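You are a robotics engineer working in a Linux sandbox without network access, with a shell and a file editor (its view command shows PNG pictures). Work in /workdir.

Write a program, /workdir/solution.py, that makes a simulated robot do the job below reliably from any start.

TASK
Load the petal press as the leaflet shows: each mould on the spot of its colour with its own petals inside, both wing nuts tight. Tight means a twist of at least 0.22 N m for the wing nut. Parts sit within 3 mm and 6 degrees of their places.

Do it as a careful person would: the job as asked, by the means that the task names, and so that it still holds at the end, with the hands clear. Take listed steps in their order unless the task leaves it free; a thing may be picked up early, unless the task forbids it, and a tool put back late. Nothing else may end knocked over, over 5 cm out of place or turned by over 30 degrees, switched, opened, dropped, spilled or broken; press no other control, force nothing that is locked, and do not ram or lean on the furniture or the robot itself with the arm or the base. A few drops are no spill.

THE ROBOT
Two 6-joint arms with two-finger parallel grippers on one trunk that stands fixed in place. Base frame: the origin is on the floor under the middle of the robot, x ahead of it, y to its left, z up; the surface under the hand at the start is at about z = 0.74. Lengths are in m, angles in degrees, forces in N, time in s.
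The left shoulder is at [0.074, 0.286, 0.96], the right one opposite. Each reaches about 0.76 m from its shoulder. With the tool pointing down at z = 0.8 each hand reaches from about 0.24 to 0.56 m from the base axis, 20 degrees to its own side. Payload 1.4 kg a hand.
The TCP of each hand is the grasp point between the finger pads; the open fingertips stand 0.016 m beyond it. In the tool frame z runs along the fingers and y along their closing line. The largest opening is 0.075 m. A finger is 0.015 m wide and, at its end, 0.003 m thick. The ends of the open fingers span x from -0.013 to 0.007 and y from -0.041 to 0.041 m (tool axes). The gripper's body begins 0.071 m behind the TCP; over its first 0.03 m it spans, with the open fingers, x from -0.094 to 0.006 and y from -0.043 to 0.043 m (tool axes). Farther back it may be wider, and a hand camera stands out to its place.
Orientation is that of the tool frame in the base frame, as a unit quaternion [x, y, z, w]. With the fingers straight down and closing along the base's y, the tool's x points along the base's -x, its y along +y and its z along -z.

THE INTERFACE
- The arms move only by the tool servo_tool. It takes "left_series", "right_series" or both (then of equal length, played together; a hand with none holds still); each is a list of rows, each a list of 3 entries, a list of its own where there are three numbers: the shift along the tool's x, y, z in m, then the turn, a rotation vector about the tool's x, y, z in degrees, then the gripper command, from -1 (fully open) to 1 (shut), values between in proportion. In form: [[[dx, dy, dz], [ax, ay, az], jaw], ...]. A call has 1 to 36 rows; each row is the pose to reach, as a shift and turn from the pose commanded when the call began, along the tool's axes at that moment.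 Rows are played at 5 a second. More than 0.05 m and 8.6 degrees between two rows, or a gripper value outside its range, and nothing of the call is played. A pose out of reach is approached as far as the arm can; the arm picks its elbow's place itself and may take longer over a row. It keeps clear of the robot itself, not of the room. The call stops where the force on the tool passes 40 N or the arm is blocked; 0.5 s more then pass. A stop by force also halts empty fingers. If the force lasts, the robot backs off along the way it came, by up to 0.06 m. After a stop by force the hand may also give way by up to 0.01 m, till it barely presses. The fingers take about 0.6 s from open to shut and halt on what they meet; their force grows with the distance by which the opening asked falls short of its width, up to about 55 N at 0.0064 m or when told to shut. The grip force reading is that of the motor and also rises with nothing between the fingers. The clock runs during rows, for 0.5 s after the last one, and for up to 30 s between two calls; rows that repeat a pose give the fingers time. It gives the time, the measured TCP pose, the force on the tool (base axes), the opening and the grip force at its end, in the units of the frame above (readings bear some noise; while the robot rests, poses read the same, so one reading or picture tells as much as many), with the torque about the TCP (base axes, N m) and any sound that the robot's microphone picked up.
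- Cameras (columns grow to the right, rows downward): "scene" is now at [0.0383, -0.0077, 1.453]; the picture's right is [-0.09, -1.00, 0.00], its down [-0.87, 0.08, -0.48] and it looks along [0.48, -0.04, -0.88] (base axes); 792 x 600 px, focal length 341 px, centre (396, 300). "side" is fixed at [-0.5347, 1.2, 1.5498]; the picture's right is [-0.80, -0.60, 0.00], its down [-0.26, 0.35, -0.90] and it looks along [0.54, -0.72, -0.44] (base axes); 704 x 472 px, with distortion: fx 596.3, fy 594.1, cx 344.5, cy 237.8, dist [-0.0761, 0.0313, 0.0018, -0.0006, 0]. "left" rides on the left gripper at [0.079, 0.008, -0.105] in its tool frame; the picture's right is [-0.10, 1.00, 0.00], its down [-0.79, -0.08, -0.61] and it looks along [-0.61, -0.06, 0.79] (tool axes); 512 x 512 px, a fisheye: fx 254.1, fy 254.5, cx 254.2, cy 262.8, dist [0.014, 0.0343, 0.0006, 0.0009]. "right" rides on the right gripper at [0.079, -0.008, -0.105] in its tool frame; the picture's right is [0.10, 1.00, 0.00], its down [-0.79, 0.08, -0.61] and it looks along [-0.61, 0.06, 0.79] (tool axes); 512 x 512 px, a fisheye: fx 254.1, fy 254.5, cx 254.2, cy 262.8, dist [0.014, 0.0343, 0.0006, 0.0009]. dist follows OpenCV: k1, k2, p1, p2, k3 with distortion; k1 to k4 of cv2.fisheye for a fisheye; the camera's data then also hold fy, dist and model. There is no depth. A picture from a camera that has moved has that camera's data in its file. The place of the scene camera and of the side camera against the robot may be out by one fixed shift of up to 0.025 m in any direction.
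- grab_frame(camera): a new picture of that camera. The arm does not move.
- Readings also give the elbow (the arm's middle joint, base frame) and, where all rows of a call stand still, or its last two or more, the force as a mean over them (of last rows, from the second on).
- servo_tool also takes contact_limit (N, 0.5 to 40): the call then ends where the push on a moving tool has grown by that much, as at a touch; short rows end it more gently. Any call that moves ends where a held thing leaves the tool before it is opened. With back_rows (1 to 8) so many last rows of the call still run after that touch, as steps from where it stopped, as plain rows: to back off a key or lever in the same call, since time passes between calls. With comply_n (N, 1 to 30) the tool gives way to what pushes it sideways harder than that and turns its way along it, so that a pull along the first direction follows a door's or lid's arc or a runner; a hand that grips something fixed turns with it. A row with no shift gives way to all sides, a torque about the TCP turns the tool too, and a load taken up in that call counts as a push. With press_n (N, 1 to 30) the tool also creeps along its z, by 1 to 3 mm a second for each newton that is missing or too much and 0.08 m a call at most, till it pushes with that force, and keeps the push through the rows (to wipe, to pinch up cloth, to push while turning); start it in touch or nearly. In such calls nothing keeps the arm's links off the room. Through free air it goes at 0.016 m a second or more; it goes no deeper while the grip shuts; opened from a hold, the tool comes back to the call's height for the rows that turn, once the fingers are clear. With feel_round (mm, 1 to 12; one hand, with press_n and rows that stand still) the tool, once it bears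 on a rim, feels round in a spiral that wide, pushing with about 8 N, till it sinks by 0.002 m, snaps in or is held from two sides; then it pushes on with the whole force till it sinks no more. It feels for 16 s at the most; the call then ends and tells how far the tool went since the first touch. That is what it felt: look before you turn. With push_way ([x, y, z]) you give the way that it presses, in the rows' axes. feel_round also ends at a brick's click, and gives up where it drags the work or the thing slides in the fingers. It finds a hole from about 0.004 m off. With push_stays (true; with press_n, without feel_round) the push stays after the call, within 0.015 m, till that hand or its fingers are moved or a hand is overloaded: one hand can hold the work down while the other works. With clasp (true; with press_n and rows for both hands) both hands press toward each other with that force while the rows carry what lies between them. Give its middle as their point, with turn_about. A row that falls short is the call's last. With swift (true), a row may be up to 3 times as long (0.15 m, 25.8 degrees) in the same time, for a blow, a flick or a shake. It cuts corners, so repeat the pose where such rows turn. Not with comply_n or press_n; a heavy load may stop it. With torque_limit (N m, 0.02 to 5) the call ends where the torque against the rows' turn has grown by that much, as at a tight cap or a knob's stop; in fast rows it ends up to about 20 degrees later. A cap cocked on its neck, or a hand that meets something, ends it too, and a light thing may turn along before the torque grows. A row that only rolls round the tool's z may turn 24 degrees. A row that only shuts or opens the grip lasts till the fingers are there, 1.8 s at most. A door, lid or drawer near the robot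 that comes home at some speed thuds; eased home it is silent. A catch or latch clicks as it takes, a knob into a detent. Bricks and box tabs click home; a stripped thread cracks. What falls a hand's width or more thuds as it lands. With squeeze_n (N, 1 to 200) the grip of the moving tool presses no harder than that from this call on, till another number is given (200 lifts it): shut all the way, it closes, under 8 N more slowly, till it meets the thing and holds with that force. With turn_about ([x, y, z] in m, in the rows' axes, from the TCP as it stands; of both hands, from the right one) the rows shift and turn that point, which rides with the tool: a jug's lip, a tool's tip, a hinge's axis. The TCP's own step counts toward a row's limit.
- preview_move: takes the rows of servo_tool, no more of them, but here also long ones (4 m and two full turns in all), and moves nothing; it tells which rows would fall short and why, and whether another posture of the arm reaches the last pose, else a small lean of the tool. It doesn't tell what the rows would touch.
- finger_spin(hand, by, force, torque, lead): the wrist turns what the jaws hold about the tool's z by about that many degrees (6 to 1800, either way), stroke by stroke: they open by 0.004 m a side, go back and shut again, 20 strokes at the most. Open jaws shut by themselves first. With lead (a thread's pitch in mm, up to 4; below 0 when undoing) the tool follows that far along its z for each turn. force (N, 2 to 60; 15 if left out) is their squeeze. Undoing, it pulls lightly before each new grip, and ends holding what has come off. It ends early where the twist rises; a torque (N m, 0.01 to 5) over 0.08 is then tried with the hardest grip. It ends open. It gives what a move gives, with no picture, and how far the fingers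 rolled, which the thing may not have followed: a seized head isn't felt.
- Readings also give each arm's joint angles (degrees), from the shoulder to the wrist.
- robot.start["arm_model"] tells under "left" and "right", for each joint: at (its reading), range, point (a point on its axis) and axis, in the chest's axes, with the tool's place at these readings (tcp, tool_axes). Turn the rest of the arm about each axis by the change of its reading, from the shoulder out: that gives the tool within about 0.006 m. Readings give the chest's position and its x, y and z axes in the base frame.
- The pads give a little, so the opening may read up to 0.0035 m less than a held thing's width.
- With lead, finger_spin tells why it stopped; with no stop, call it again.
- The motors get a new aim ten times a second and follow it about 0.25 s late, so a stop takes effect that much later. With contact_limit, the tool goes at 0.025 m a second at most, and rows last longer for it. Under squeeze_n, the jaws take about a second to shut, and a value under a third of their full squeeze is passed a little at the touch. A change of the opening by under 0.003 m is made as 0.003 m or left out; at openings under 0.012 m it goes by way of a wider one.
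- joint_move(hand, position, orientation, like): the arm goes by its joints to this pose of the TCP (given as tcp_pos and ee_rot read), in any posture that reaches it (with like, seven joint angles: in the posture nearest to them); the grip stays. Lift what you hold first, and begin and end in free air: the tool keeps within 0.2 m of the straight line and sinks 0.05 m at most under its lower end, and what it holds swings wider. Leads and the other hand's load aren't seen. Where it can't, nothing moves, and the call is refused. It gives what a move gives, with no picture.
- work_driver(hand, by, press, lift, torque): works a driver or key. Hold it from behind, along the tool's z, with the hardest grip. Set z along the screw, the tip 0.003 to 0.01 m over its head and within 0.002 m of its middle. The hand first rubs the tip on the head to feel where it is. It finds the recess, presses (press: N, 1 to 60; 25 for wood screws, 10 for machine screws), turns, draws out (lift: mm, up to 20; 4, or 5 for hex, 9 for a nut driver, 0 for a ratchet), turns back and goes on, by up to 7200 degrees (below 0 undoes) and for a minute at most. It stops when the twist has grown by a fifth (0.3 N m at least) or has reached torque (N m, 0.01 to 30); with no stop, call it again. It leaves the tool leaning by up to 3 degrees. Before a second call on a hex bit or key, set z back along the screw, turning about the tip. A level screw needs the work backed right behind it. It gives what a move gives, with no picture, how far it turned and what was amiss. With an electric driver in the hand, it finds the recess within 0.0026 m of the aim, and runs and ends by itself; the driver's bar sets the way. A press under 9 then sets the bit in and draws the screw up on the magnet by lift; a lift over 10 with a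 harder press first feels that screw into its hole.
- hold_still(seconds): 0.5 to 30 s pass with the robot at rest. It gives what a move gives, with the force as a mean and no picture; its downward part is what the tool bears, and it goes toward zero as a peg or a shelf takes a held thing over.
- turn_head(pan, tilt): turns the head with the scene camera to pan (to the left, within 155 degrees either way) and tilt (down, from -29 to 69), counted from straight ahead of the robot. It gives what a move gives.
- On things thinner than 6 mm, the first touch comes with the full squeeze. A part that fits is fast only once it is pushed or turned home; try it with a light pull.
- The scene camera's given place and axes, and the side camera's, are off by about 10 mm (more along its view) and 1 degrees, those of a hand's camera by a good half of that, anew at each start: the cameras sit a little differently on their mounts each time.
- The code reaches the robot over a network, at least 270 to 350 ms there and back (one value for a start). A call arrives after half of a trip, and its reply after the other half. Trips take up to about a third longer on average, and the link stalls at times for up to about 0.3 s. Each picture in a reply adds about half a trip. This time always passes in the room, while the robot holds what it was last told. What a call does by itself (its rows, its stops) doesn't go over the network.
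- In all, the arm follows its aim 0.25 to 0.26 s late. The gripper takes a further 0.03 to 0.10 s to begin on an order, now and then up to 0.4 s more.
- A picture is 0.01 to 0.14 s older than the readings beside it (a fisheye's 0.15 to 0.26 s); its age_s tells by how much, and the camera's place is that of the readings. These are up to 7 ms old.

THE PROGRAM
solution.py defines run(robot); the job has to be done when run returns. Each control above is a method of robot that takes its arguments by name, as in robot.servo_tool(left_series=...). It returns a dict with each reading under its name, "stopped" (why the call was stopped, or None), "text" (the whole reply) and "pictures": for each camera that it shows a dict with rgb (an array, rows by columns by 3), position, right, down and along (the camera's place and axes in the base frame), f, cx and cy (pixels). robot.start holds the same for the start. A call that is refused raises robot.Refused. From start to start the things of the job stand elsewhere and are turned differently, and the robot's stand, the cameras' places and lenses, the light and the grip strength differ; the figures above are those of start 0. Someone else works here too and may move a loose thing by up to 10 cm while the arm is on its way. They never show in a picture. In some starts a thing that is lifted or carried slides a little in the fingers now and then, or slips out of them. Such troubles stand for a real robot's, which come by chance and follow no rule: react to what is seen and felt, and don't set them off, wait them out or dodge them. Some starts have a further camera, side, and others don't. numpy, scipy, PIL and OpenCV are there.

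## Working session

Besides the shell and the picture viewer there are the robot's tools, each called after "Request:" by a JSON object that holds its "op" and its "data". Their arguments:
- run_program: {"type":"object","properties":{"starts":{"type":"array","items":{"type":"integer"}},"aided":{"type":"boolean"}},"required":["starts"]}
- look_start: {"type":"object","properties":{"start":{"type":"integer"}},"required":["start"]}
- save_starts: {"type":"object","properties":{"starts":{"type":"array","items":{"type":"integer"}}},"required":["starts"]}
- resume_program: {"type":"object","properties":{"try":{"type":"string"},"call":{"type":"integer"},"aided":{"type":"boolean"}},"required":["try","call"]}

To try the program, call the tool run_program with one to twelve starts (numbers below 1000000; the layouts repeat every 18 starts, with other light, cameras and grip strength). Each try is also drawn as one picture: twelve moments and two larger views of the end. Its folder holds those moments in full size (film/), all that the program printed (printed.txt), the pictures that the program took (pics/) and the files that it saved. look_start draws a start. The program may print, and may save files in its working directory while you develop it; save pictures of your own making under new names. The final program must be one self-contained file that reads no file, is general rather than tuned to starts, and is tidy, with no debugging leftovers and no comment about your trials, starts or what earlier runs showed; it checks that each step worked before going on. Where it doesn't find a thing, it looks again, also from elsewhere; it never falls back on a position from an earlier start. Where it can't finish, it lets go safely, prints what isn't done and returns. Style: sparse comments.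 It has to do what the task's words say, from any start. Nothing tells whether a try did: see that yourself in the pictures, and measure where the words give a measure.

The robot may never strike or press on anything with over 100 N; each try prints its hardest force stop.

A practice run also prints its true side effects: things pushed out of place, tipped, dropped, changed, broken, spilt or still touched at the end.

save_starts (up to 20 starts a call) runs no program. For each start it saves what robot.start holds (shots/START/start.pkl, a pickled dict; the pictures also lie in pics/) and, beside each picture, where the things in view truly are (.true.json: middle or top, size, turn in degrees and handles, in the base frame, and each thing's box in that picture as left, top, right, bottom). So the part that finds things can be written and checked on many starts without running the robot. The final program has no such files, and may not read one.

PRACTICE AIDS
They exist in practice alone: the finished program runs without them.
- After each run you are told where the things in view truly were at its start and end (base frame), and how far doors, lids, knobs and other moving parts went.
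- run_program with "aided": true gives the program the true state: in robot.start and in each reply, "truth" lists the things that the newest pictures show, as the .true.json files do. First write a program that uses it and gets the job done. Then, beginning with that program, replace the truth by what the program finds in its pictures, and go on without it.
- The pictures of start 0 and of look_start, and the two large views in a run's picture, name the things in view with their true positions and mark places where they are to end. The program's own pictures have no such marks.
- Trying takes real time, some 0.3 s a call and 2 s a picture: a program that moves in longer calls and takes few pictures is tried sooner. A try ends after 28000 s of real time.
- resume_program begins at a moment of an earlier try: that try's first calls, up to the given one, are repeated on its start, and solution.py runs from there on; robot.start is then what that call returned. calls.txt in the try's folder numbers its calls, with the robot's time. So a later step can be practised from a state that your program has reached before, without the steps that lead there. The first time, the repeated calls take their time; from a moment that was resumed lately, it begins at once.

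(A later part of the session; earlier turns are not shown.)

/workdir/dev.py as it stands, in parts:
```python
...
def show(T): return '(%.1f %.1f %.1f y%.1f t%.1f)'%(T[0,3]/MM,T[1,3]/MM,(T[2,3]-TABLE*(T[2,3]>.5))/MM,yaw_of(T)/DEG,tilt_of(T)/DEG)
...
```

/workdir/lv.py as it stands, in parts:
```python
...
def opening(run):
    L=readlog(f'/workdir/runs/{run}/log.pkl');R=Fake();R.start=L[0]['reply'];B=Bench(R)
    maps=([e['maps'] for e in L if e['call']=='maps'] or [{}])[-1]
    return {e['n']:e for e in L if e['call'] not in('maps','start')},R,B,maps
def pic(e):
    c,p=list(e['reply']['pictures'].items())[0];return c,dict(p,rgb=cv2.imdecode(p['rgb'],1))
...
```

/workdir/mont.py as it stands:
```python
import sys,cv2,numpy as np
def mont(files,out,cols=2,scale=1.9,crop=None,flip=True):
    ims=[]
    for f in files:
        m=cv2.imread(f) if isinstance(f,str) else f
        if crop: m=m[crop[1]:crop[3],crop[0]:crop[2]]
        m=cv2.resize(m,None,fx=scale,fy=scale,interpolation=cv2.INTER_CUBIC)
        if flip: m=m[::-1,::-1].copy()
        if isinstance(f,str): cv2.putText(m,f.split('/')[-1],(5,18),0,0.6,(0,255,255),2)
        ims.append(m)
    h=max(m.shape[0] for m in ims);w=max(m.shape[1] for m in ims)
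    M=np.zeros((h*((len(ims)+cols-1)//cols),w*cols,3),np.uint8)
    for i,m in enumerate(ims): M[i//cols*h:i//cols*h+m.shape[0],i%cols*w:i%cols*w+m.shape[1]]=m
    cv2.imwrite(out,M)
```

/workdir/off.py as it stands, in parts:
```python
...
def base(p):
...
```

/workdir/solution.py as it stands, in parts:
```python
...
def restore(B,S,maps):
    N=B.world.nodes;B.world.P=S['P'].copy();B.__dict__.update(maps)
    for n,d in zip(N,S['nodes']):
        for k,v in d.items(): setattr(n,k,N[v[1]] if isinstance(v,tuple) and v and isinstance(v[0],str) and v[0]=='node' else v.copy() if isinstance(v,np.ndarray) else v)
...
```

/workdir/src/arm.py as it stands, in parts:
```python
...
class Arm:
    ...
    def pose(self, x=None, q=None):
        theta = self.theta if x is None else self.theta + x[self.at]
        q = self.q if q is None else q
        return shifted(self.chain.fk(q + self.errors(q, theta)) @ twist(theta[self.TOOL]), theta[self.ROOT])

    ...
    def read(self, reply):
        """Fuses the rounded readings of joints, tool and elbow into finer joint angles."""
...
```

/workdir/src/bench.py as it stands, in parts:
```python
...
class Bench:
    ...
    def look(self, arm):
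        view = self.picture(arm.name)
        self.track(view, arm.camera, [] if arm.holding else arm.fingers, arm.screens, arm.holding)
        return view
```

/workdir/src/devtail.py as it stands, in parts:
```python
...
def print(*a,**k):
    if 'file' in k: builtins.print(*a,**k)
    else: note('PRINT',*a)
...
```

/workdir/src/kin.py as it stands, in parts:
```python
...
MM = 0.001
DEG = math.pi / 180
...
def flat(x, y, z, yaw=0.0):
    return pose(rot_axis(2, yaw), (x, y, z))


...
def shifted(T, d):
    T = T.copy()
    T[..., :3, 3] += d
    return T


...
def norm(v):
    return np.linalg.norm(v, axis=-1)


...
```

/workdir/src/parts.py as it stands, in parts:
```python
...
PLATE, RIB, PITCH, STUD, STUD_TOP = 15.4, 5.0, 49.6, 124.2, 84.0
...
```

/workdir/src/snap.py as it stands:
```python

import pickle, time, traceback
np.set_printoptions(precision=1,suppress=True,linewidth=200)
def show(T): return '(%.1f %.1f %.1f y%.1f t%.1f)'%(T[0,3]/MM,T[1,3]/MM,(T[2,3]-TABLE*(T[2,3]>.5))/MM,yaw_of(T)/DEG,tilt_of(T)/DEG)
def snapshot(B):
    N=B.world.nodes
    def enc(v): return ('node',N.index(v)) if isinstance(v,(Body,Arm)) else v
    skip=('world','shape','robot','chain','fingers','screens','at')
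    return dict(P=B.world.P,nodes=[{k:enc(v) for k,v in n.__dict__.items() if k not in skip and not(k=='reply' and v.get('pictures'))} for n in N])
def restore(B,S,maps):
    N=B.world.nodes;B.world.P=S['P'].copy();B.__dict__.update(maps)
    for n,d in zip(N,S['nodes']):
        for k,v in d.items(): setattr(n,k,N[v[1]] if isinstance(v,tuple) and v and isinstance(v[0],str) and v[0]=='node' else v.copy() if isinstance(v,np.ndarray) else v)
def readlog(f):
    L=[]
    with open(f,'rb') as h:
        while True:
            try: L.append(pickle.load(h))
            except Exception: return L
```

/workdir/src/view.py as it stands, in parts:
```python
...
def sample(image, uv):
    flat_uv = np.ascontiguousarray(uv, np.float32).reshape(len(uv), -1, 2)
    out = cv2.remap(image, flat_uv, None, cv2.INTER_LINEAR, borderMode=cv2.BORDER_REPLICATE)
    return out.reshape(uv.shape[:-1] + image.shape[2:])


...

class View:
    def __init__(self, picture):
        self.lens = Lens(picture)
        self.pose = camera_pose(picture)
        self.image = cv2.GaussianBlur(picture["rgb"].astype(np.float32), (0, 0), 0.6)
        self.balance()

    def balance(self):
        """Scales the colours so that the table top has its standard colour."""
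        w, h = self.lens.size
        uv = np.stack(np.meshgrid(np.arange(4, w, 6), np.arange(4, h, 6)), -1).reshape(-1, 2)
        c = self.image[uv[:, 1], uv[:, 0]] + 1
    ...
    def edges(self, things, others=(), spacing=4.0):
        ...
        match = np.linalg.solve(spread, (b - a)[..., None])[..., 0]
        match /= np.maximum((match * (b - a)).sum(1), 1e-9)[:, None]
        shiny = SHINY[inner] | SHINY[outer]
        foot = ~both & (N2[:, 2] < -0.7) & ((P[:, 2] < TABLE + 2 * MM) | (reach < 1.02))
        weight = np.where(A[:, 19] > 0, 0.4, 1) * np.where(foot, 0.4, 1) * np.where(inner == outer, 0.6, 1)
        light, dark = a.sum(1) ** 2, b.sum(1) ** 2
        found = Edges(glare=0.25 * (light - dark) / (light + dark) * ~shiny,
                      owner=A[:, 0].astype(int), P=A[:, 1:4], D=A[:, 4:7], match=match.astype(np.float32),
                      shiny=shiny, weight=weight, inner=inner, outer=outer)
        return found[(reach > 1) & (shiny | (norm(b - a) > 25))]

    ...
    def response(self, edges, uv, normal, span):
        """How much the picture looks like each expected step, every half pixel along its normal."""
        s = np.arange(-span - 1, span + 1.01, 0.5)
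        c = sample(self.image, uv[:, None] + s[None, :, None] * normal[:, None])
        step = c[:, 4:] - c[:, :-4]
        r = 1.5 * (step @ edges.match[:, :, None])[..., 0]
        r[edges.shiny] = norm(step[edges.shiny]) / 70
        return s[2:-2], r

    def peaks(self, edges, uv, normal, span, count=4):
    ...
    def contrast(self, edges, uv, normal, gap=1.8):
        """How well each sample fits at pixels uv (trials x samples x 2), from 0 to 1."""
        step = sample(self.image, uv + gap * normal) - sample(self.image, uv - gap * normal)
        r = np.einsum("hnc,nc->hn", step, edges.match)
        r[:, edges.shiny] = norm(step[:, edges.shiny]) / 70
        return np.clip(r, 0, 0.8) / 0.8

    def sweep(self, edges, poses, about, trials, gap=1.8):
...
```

View /workdir/a.png

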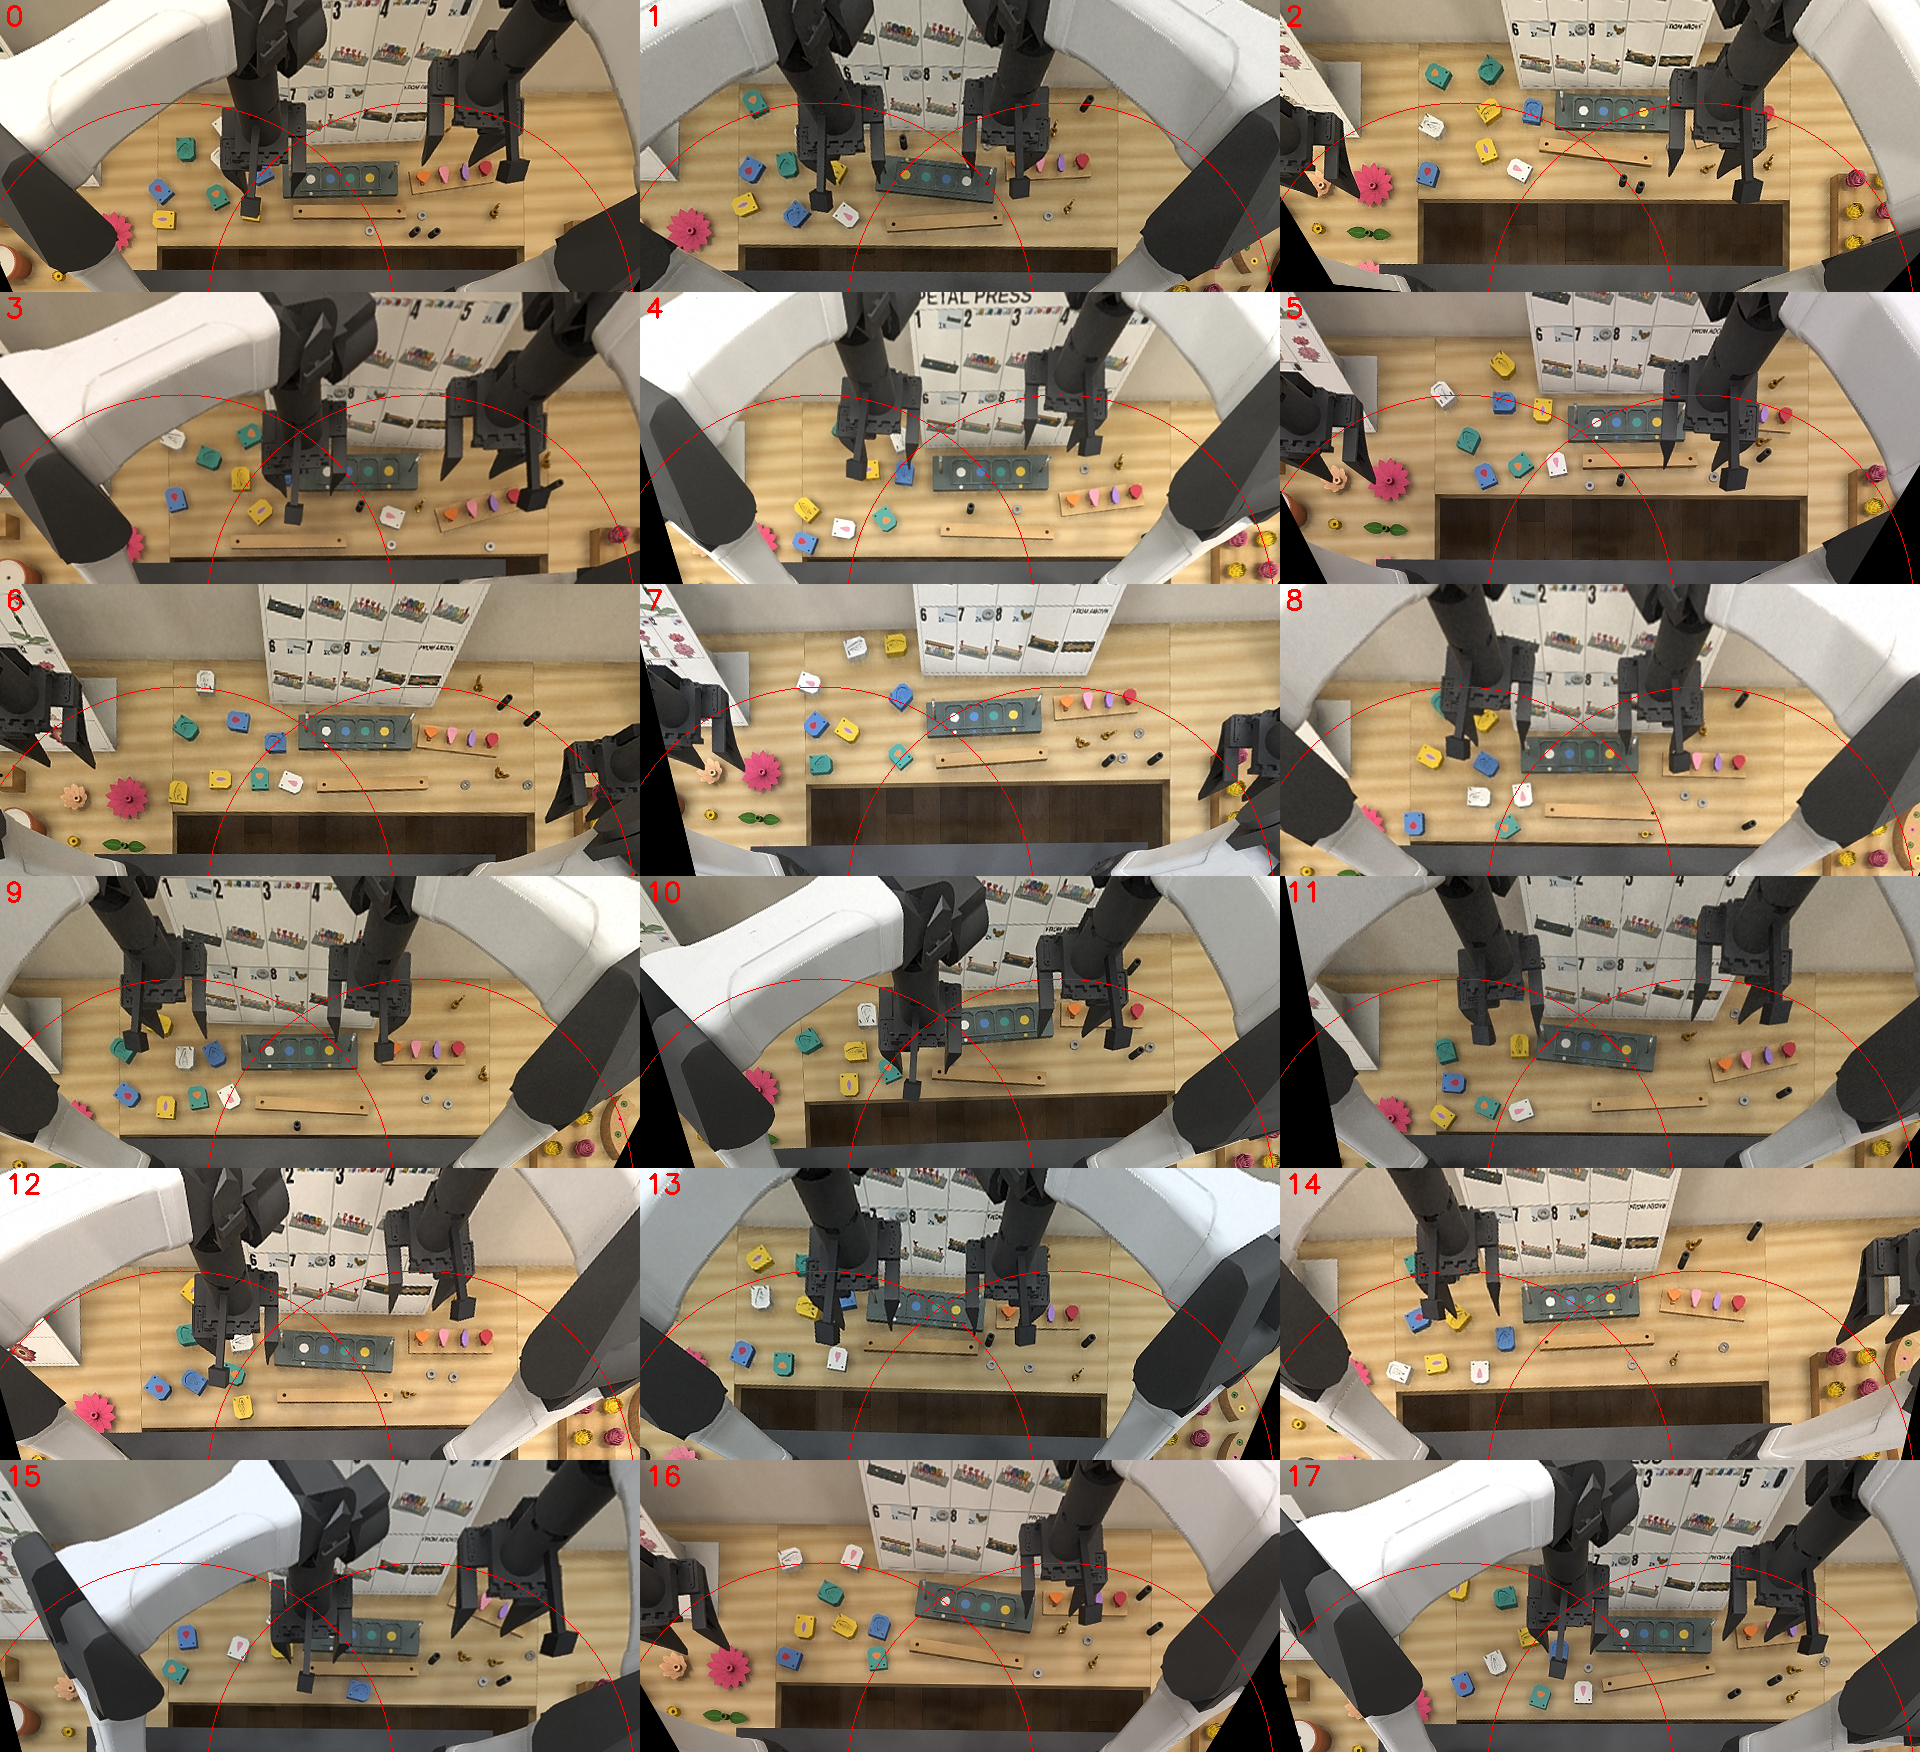

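```bash
cd /workdir && cat > an20.py <<'E'
from lv import *
for run in('008_start4','008_start6'):
    L,R,B,maps=opening(run)
    n0=[int(l.split()[0]) for l in open(f'runs/{run}/notes.txt') if ' STIR ' in l][0]
    for n in range(n0-12,n0+7):
        if n not in L or n+1 not in L: continue
        e=L[n];restore(B,pickle.loads(L[n+1]['state']),maps);a=B.arms[1]
        nut=[b for b in B.nuts if b.parent is not None]
        c=(B.base.pose()@flat(STUD*MM,0,0))[:3,3]
        print(run,n,e['call'],len(e['args'].get('right_series',[])),'tcp-stud',(a.pose()[:3,3]-c)/MM,'lag',(a.pose(q=a.goal+a.bias)-a.pose())[:3,3]/MM,(a.goal+a.bias-a.q)/DEG,e['reply'].get('right_moment'),e['reply'].get('right_wrist_force'),[show(b.pose()) for b in nut])
E
python an20.py; grep -h -B6 -A6 "left the tool" runs/00[78]*/notes.txt | grep -v "stops so far\|seek" | cut -c1-220 | head -30; python lv.py 008_start6 49 52 55 c=130,130,380,380 s=2 f=a1.png; grep " STIR" runs/008_start4/notes.txt
```

```text
008_start4 43 servo_tool 11 tcp-stud [ -1.5   0.6 106. ] lag [1.4 0.4 1.4] [ 0.1 -0.2 -0.1 -0.1  0.2  0.1] [-0.03, 0.08, 0.01] [4.2, 1.6, -0.1] ['(399.4 -234.8 85.9 y90.9 t0.7)']
008_start4 44 grab_frame 0 tcp-stud [ -2.2   1.5 105.8] lag [1.4 0.4 1.4] [ 0.1 -0.2 -0.1 -0.1  0.2  0.1] None None ['(398.7 -234.2 85.7 y91.0 t0.7)']
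008_start4 45 servo_tool 30 tcp-stud [-0.5  2.2 98.9] lag [-1.9 -0.3  0.2] [-0.1 -0.  -0.   0.5 -0.3 -0.3] [-0.07, -0.06, 0.02] [2.6, 1.0, -0.2] ['(400.5 -233.5 78.8 y90.7 t0.4)']
008_start4 46 grab_frame 0 tcp-stud [ 0.   0.9 99.1] lag [-1.9 -0.3  0.2] [-0.1 -0.  -0.   0.5 -0.3 -0.3] None None ['(400.9 -234.8 79.0 y90.5 t0.3)']
008_start4 47 grab_frame 0 tcp-stud [ 0.1  0.9 99.1] lag [-1.9 -0.3  0.2] [-0.1 -0.  -0.   0.5 -0.3 -0.3] None None ['(400.9 -234.9 79.1 y90.6 t0.4)']
008_start4 48 servo_tool 4 tcp-stud [  0.7   0.1 100.1] lag [ 4.2 -0.3  7.1] [-0.  -0.8 -0.6  0.3  0.5 -0. ] [0.06, 0.09, 0.01] [1.3, 0.8, -2.1] ['(401.6 -235.8 80.0 y90.6 t0.5)']
008_start4 49 grab_frame 0 tcp-stud [ 0.3  0.4 99.9] lag [ 4.2 -0.3  7.1] [-0.  -0.8 -0.6  0.3  0.5 -0. ] None None ['(401.2 -235.7 79.8 y90.6 t0.6)']
008_start4 50 servo_tool 10 tcp-stud [ 0.2 -0.1 94.8] lag [-2.1 -0.8 -2.3] [-0.2  0.9 -0.6  0.9 -0.1  0.8] [-0.01, 0.28, 0.12] [-4.2, -1.5, -0.9] ['(400.5 -235.5 74.7 y46.0 t0.7)']
008_start4 51 grab_frame 0 tcp-stud [ 1.5  0.1 95.4] lag [-2.1 -0.8 -2.3] [-0.2  0.9 -0.6  0.9 -0.1  0.8] None None ['(401.6 -235.2 75.3 y46.3 t0.5)']
008_start4 52 servo_tool 4 tcp-stud [ 1.7  0.6 94.5] lag [-0.3 -0.4  0.8] [-0.1  0.  -0.2  0.4 -0.1  0.1] [0.0, 0.01, -0.01] [2.2, -0.5, 0.1] ['(401.6 -235.2 75.3 y46.3 t0.5)']
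008_start4 53 grab_frame 0 tcp-stud [ 0.6  0.1 94.3] lag [-0.3 -0.4  0.8] [-0.1  0.  -0.2  0.4 -0.1  0.1] None None ['(401.6 -235.1 75.5 y46.6 t0.9)']
008_start4 54 servo_tool 6 tcp-stud [  0.3  -0.3 126.5] lag [1.7 0.8 9.1] [ 0.1 -0.9 -0.9  1.2  0.   0. ] [0.04, -0.09, 0.01] [0.1, -0.5, -3.0] ['(401.6 -235.1 75.5 y46.6 t0.9)']
008_start4 55 grab_frame 0 tcp-stud [  0.7  -0.1 126.3] lag [1.7 0.8 9.1] [ 0.1 -0.9 -0.9  1.2  0.   0. ] None None ['(401.5 -234.9 75.4 y46.5 t1.0)']
008_start4 56 servo_tool 4 tcp-stud [ -7.1   8.7 126.8] lag [-2.2 -0.5 -2.9] [ 0.3 -0.1  1.  -0.7  0.4 -0.6] [-0.03, 0.12, 0.02] [4.0, 0.6, 0.7] ['(401.5 -234.9 75.4 y46.5 t1.0)']
008_start4 57 servo_tool 21 tcp-stud [  0.3  15.4 100.3] lag [-1.1 -1.8  0.1] [ 0.   0.6 -0.7  1.2  0.6 -0. ] [0.15, -0.09, 0.05] [-6.2, -2.4, -0.6] ['(401.5 -234.9 75.4 y46.5 t1.0)']
008_start4 58 grab_frame 0 tcp-stud [  0.3  15.4 100.3] lag [-1.1 -1.8  0.1] [ 0.   0.6 -0.7  1.2  0.6 -0. ] None None ['(401.5 -234.9 75.4 y46.5 t1.0)']
008_start4 59 servo_tool 5 tcp-stud [ -0.3  14.3 122.3] lag [2.1 1.7 9.2] [ 0.2 -0.8 -1.   1.2  0.1  0.1] [0.05, -0.14, -0.06] [-4.3, -0.7, -3.2] ['(401.5 -234.9 75.4 y46.5 t1.0)']
008_start4 60 servo_tool 3 tcp-stud [  0.8  16.  124.7] lag [ 1.  -0.   6.8] [-0.  -0.9 -0.4  0.7  0.1 -0. ] [0.02, -0.07, 0.01] [1.6, -0.4, -2.6] ['(401.5 -234.9 74.2 y46.5 t1.0)']
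008_start6 37 grab_frame 0 tcp-stud [  2.7  -2.1 102.4] lag [ 1.8 -0.3  7.1] [ 0.1 -0.9 -0.1  0.2  0.5  0. ] None None ['(489.0 -277.2 83.0 y89.5 t0.6)']
008_start6 38 servo_tool 30 tcp-stud [-0.8 -1.  98.6] lag [-2.6  0.6 -2.3] [ 0.1  0.3  0.1  0.3 -0.1  0.1] [-0.09, 0.04, -0.07] [3.2, 0.9, 0.9] ['(485.2 -275.8 79.2 y89.4 t0.6)']
008_start6 39 grab_frame 0 tcp-stud [-0.4 -1.9 99.6] lag [-2.6  0.6 -2.3] [ 0.1  0.3  0.1  0.3 -0.1  0.1] None None ['(485.6 -276.7 80.3 y89.3 t0.5)']
008_start6 40 servo_tool 10 tcp-stud [-1.7 -2.5 94.2] lag [-3.4  0.4 -5.2] [-0.2  0.6  0.3 -0.  -0.5  1. ] [0.03, -0.26, 0.1] [-8.9, -1.4, -0.2] ['(485.5 -277.9 74.9 y44.8 t0.8)']
008_start6 41 grab_frame 0 tcp-stud [-0.9 -1.6 95.1] lag [-3.4  0.4 -5.3] [-0.2  0.6  0.3 -0.  -0.5  1. ] None None ['(486.3 -276.9 75.8 y45.0 t0.5)']
008_start6 42 servo_tool 4 tcp-stud [-0.2 -1.4 96.6] lag [ 1.8 -1.5  9.7] [-0.1 -1.  -0.5  0.7  0.4  0.1] [0.0, -0.04, 0.01] [2.8, -0.3, -2.8] ['(487.1 -276.8 77.2 y45.2 t0.3)']
008_start6 43 grab_frame 0 tcp-stud [-0.9 -1.6 95.3] lag [ 1.8 -1.5  9.7] [-0.1 -1.  -0.5  0.7  0.4  0.1] None None ['(486.3 -276.9 76.0 y45.0 t0.5)']
008_start6 44 servo_tool 10 tcp-stud [-0.6 -0.5 94.1] lag [-2.7 -1.4 -6.7] [-0.3  0.3  1.  -0.8 -0.1  0.7] [0.15, 0.16, 0.15] [9.8, 0.0, 4.1] ['(487.3 -277.0 74.8 y0.4 t0.3)']
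008_start6 45 grab_frame 0 tcp-stud [-1.8 -0.1 95.2] lag [-2.7 -1.4 -6.7] [-0.3  0.3  1.  -0.8 -0.1  0.7] None None ['(486.2 -276.8 75.9 y0.6 t0.2)']
008_start6 46 servo_tool 4 tcp-stud [-1.2  0.7 97.7] lag [-0.6 -0.8 -2.4] [-0.1  0.   0.5 -0.5  0.1 -0.1] [0.01, 0.05, 0.0] [-1.5, 0.0, -0.2] ['(486.2 -276.8 75.9 y0.6 t0.2)']
008_start6 47 grab_frame 0 tcp-stud [-1.   0.1 97.6] lag [-0.6 -0.8 -2.4] [-0.1  0.   0.5 -0.5  0.1 -0.1] None None ['(485.9 -277.1 76.3 y0.9 t1.0)']
008_start6 48 servo_tool 6 tcp-stud [ -2.4   0.5 128.8] lag [ 2.2 -0.4 11.3] [-0.  -1.2 -0.7  0.6  0.1 -0. ] [-0.04, -0.06, 0.04] [0.6, 0.1, -3.1] ['(485.9 -277.1 76.3 y0.9 t1.0)']
008_start6 49 grab_frame 0 tcp-stud [ -2.2   0.  127.7] lag [ 2.2 -0.4 11.3] [-0.  -1.2 -0.7  0.6  0.1 -0. ] None None ['(485.9 -277.1 76.3 y0.8 t0.9)']
008_start6 50 servo_tool 13 tcp-stud [  2.2  25.4 120.5] lag [ 1.5 -1.   3. ] [-0.1 -0.5  0.1 -0.2  0.   0.4] [0.0, 0.02, 0.02] [0.6, 0.2, -0.5] ['(485.9 -277.1 76.3 y0.8 t0.9)']
008_start6 51 servo_tool 21 tcp-stud [  8.8  17.8 104.6] lag [-0.6  0.6 -4.4] [-0.1  0.9 -0.4  0.1 -0.7 -0.5] [-0.08, -0.05, -0.06] [-10.2, 1.1, -0.9] ['(485.9 -277.1 76.3 y0.8 t0.9)']
008_start6 52 grab_frame 0 tcp-stud [  8.8  17.8 104.6] lag [-0.6  0.6 -4.4] [-0.1  0.9 -0.4  0.1 -0.7 -0.5] None None ['(485.9 -277.1 76.3 y0.8 t0.9)']
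008_start6 53 servo_tool 5 tcp-stud [  7.   17.9 125.4] lag [ 2.9 -0.1 11.7] [-0.1 -1.2 -0.7  0.6 -0.1  0.2] [-0.01, -0.08, -0.02] [-0.3, 0.2, -2.8] ['(485.9 -277.1 76.3 y0.8 t0.9)']
008_start6 54 servo_tool 3 tcp-stud [  7.4  18.1 128.4] lag [ 2.4 -0.4  8.7] [-0.1 -0.9 -0.5  0.3 -0.1  0.1] [-0.01, -0.07, 0.07] [-0.5, -0.8, -2.0] ['(485.9 -277.1 75.1 y0.8 t0.9)']
40 t114 track right camera 0.9 missed: []
40 t114 pick teal lower mould off [2.8 0.6 2.9] [ 0.1  0.4 -0. ] support 0.94
41 t118 rest [ 0.1 -0.6 -0.1  0.2 -0.   0.2] [0.4 1.9 6.1]
42 t118 track right camera 0.9 missed: []
42 t118 pick teal lower mould off [ 0.4 -0.4  2.8] [ 0.  -0.1 -0.1] support 0.86
43 t121 width 53.6 54.0 28.8
45 t126 TEXT servo_tool ['stopped in row 7 (right hand): the held thing left the tool; the commanded pose is now the measured one']
45 t126 PRINT the right arm stopped: stopped in row 7 (right hand): the held thing left the tool; the commanded pose is now the measured one
49 t135 track head camera 0.96 missed: []
49 t135 track head camera 0.96 missed: []
49 t135 PLAN teal lower mould right 23 0.05 2.7 True (477.7 83.8 -0.0 y-151.9 t0.0) (516.4 -135.5 15.4 y-89.2 t0.1)
51 t149 rest [ 0.  -0.1  0.2 -0.4  0.2  0.2] [0.8 0.7 0.3]
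52 t149 track right camera 0.9 missed: []
55 t135 STIR 0.1 60.0 0.0
60 t147 STIRRED 1
```

View /workdir/a1.png

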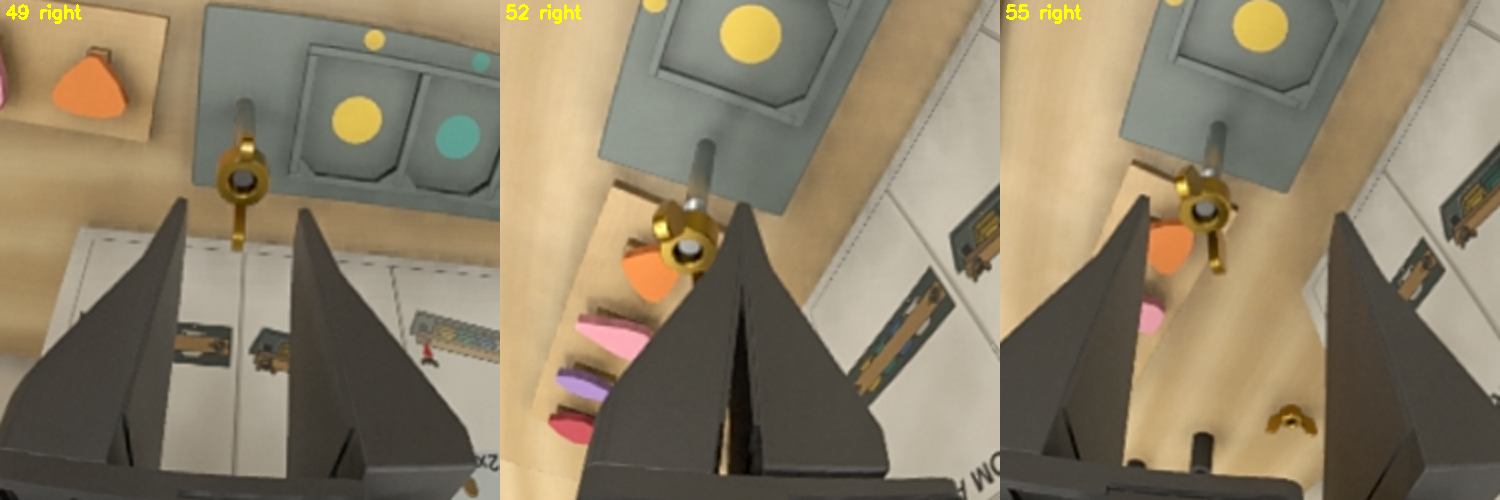

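```bash
cd /workdir && cat > an21.py <<'E'
from lv import *
import dev,collections
dev.note=lambda *a:None
S=collections.defaultdict(list)
for run in('008_start0','008_start3','008_start5','008_start6','007_start9'):
    try: L,R,B,maps=opening(run)
    except Exception as e: print(run,e);continue
    for n,e in L.items():
        if e['call']!='grab_frame' or n<18 or 'state' not in e: continue
        c,p=pic(e)
        if c=='scene': continue
        for wrong in(0,1):
            restore(B,pickle.loads(e['state']),maps);a=B.arms[c=='right'];R.pic=p
            b=min([b for b in B.parts if b.known and b.kind!='base'],key=lambda b:norm(b.pose()[:3,3]-a.pose()[:3,3]))
            if a.holding: b=a.holding
            if wrong:
                if a.holding or n%2: continue
                b.local=shifted(b.local,(.02,.045,0))
            B.look(a)
            if b.seen>=12: S[b.kind,'wrong' if wrong else 'held' if a.holding else 'free'].append(b.support)
            if not wrong and B.base.seen>12: S['base',''].append(B.base.support)
for k in sorted(S): print(k,len(S[k]),np.percentile(S[k],[0,10,50,90,100]))
E
python an21.py > o1.txt; python - <<'E'
import re
s=open('/workdir/src/view.py').read()
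s=s.replace("""                      shiny=shiny, weight=weight, inner=inner, outer=outer)""","""                      shiny=shiny, weight=weight, inner=inner, outer=outer, level=(a + b).sum(1).astype(np.float32))""")
s=s.replace("""        r[edges.shiny] = norm(step[edges.shiny]) / 70
        return s[2:-2], r
""","""        r[edges.shiny] = norm(step[edges.shiny]) / 70
        return s[2:-2], r / np.clip((c[:, 4:] + c[:, :-4]).sum(-1) / edges.level[:, None], self.DIMMEST, 1)
""")
s=s.replace("""        step = sample(self.image, uv + gap * normal) - sample(self.image, uv - gap * normal)
        r = np.einsum("hnc,nc->hn", step, edges.match)
        r[:, edges.shiny] = norm(step[:, edges.shiny]) / 70
        return np.clip(r, 0, 0.8) / 0.8
""","""        a, b = sample(self.image, uv - gap * normal), sample(self.image, uv + gap * normal)
        r = np.einsum("hnc,nc->hn", b - a, edges.match)
        r[:, edges.shiny] = norm((b - a)[:, edges.shiny]) / 70
        return np.clip(r / np.clip(np.einsum("hnc->hn", a + b) / edges.level, self.DIMMEST, 1), 0, 0.8) / 0.8
""")
s=s.replace("class View:\n","class View:\n    DIMMEST = 0.4\n\n")
open('/workdir/src/view.py','w').write(s)
E
python an21.py > o2.txt; paste o1.txt o2.txt | column -t -s $'\t'
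```

```text
bash: column: command not found
```

```bash
cd /workdir && paste o1.txt o2.txt
```

```text
('bar', 'free') 3 [0.8 0.8 1.  1.  1. ]	('bar', 'free') 3 [0.8 0.8 0.9 1.  1. ]
('bar', 'held') 8 [0.8 0.8 0.8 0.9 0.9]	('bar', 'held') 8 [0.6 0.7 0.8 0.8 0.9]
('bar', 'wrong') 3 [0.  0.  0.  0.3 0.4]	('bar', 'wrong') 3 [0.  0.  0.  0.7 0.9]
('base', '') 348 [0.2 0.7 0.9 0.9 1. ]	('base', '') 348 [0.5 0.7 0.9 0.9 1. ]
('lid', 'free') 34 [0.6 0.8 1.  1.  1. ]	('lid', 'free') 34 [0.6 0.8 1.  1.  1. ]
('lid', 'held') 55 [0.1 0.5 0.8 0.9 1. ]	('lid', 'held') 55 [0.1 0.6 0.8 0.9 1. ]
('lid', 'wrong') 14 [0.  0.  0.  0.1 0.1]	('lid', 'wrong') 14 [0.  0.  0.  0.1 0.1]
('lower', 'free') 44 [0.6 0.8 0.9 1.  1. ]	('lower', 'free') 44 [0.3 0.9 0.9 1.  1. ]
('lower', 'held') 56 [0.3 0.3 0.6 0.9 0.9]	('lower', 'held') 56 [0.3 0.3 0.7 0.9 0.9]
('lower', 'wrong') 18 [0.  0.  0.  0.1 0.2]	('lower', 'wrong') 18 [0.  0.  0.1 0.1 0.2]
('nut', 'free') 8 [0.5 0.5 0.7 0.9 0.9]	('nut', 'free') 8 [0.5 0.6 0.8 0.9 0.9]
('nut', 'held') 9 [0.7 0.7 0.7 0.8 0.8]	('nut', 'held') 9 [0.8 0.8 0.8 0.8 0.9]
('nut', 'wrong') 5 [0.  0.  0.  0.1 0.1]	('nut', 'wrong') 5 [0.  0.  0.  0.1 0.1]
('petal', 'free') 11 [0.7 0.7 0.9 1.  1. ]	('petal', 'free') 11 [0.5 0.8 0.9 1.  1. ]
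('petal', 'held') 93 [0.  0.1 0.6 0.9 1. ]	('petal', 'held') 93 [0.1 0.3 0.9 1.  1. ]
('petal', 'wrong') 3 [0. 0. 0. 0. 0.]	('petal', 'wrong') 3 [0. 0. 0. 0. 0.]
('sleeve', 'free') 16 [0.  0.6 0.8 1.  1. ]	('sleeve', 'free') 16 [0.  0.6 0.8 0.9 0.9]
('sleeve', 'held') 37 [0.3 0.7 0.9 1.  1. ]	('sleeve', 'held') 37 [0.4 0.6 0.8 0.9 1. ]
('sleeve', 'wrong') 6 [0.  0.  0.1 0.1 0.1]	('sleeve', 'wrong') 6 [0.  0.  0.1 0.1 0.1]
```

```bash
cd /workdir && grep -H "held" runs/008_start[035]/notes.txt | awk '{for(i=1;i<=NF;i++) if($i=="support" && $(i+1)<0.42) print}' | cut -c6-200 | awk 'NR%3==1'
```

```text
008_start0/notes.txt:27 t82 held blue lower mould [ 0.1  0.6 15.2] [ 0.  -0.   0.1] support 0.4 in hand [ 2.1  0.  23.1] 53.5
008_start0/notes.txt:55 t226 held blue lower mould [ 1.5 -2.4  3.9] [-0.4 -0.3 -0.3] support 0.29 in hand [ 2.1 -0.1 23.1] 53.7
008_start0/notes.txt:61 t248 held blue lower mould [0.9 1.  1.7] [ 0.2 -0.3 -0.2] support 0.36 in hand [ 2.1 -0.1 23.1] 53.7
008_start3/notes.txt:58 t208 held teal lower mould [-1.7 -0.   5.6] [0.  0.2 0.1] support 0.39 in hand [-0.4 -0.3 23.4] 53.5
008_start5/notes.txt:90 t318 held teal lower mould [ 0.2 -0.6  2.1] [-0.2 -0.2  0.2] support 0.3 in hand [ 5.7  0.2 25.3] 53.2
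008_start5/notes.txt:96 t340 held teal lower mould [ 0.3 -0.8  2.2] [-0.3 -0.2 -0.1] support 0.35 in hand [ 5.7  0.2 25.3] 53.2
008_start5/notes.txt:102 t358 held teal lower mould [-0.2 -0.1  2. ] [-0.  -0.3  0.1] support 0.27 in hand [ 5.7  0.2 25.3] 53.2
008_start5/notes.txt:149 t484 held orange petals [-0.8 -0.2  2.8] [-0.2  0.2 -0. ] support 0.13 in hand [-1.6  0.1 20.9] 26.6
008_start5/notes.txt:158 t507 held orange petals [-1.4 -0.2  2.6] [-0.1 -0.1  0.2] support 0.06 in hand [-1.6  0.1 20.9] 26.6
008_start5/notes.txt:165 t524 held orange petals [0.3 1.1 2.1] [-0.  -0.1 -0.2] support 0.06 in hand [-1.6  0.1 20.9] 26.6
008_start5/notes.txt:216 t754 held teal lid [-0.2 -0.4  3.8] [-0.4  0.2 -0. ] support 0.05 in hand [ 4.9  0.2 21.5] 52.8
```

```bash
cd /workdir && python lv.py 008_start0 27 55 o c=150,140,370,330 s=3 k=2 f=a1.png && python lv.py 008_start5 96 158 216 96 o c=150,140,370,330 s=3 k=2 f=a2.png && python -c "
import cv2,numpy as np
a=cv2.imread('a1.png');b=cv2.imread('a2.png');cv2.imwrite('a.png',np.r_[a,b])"
```

```text
(no output)
```

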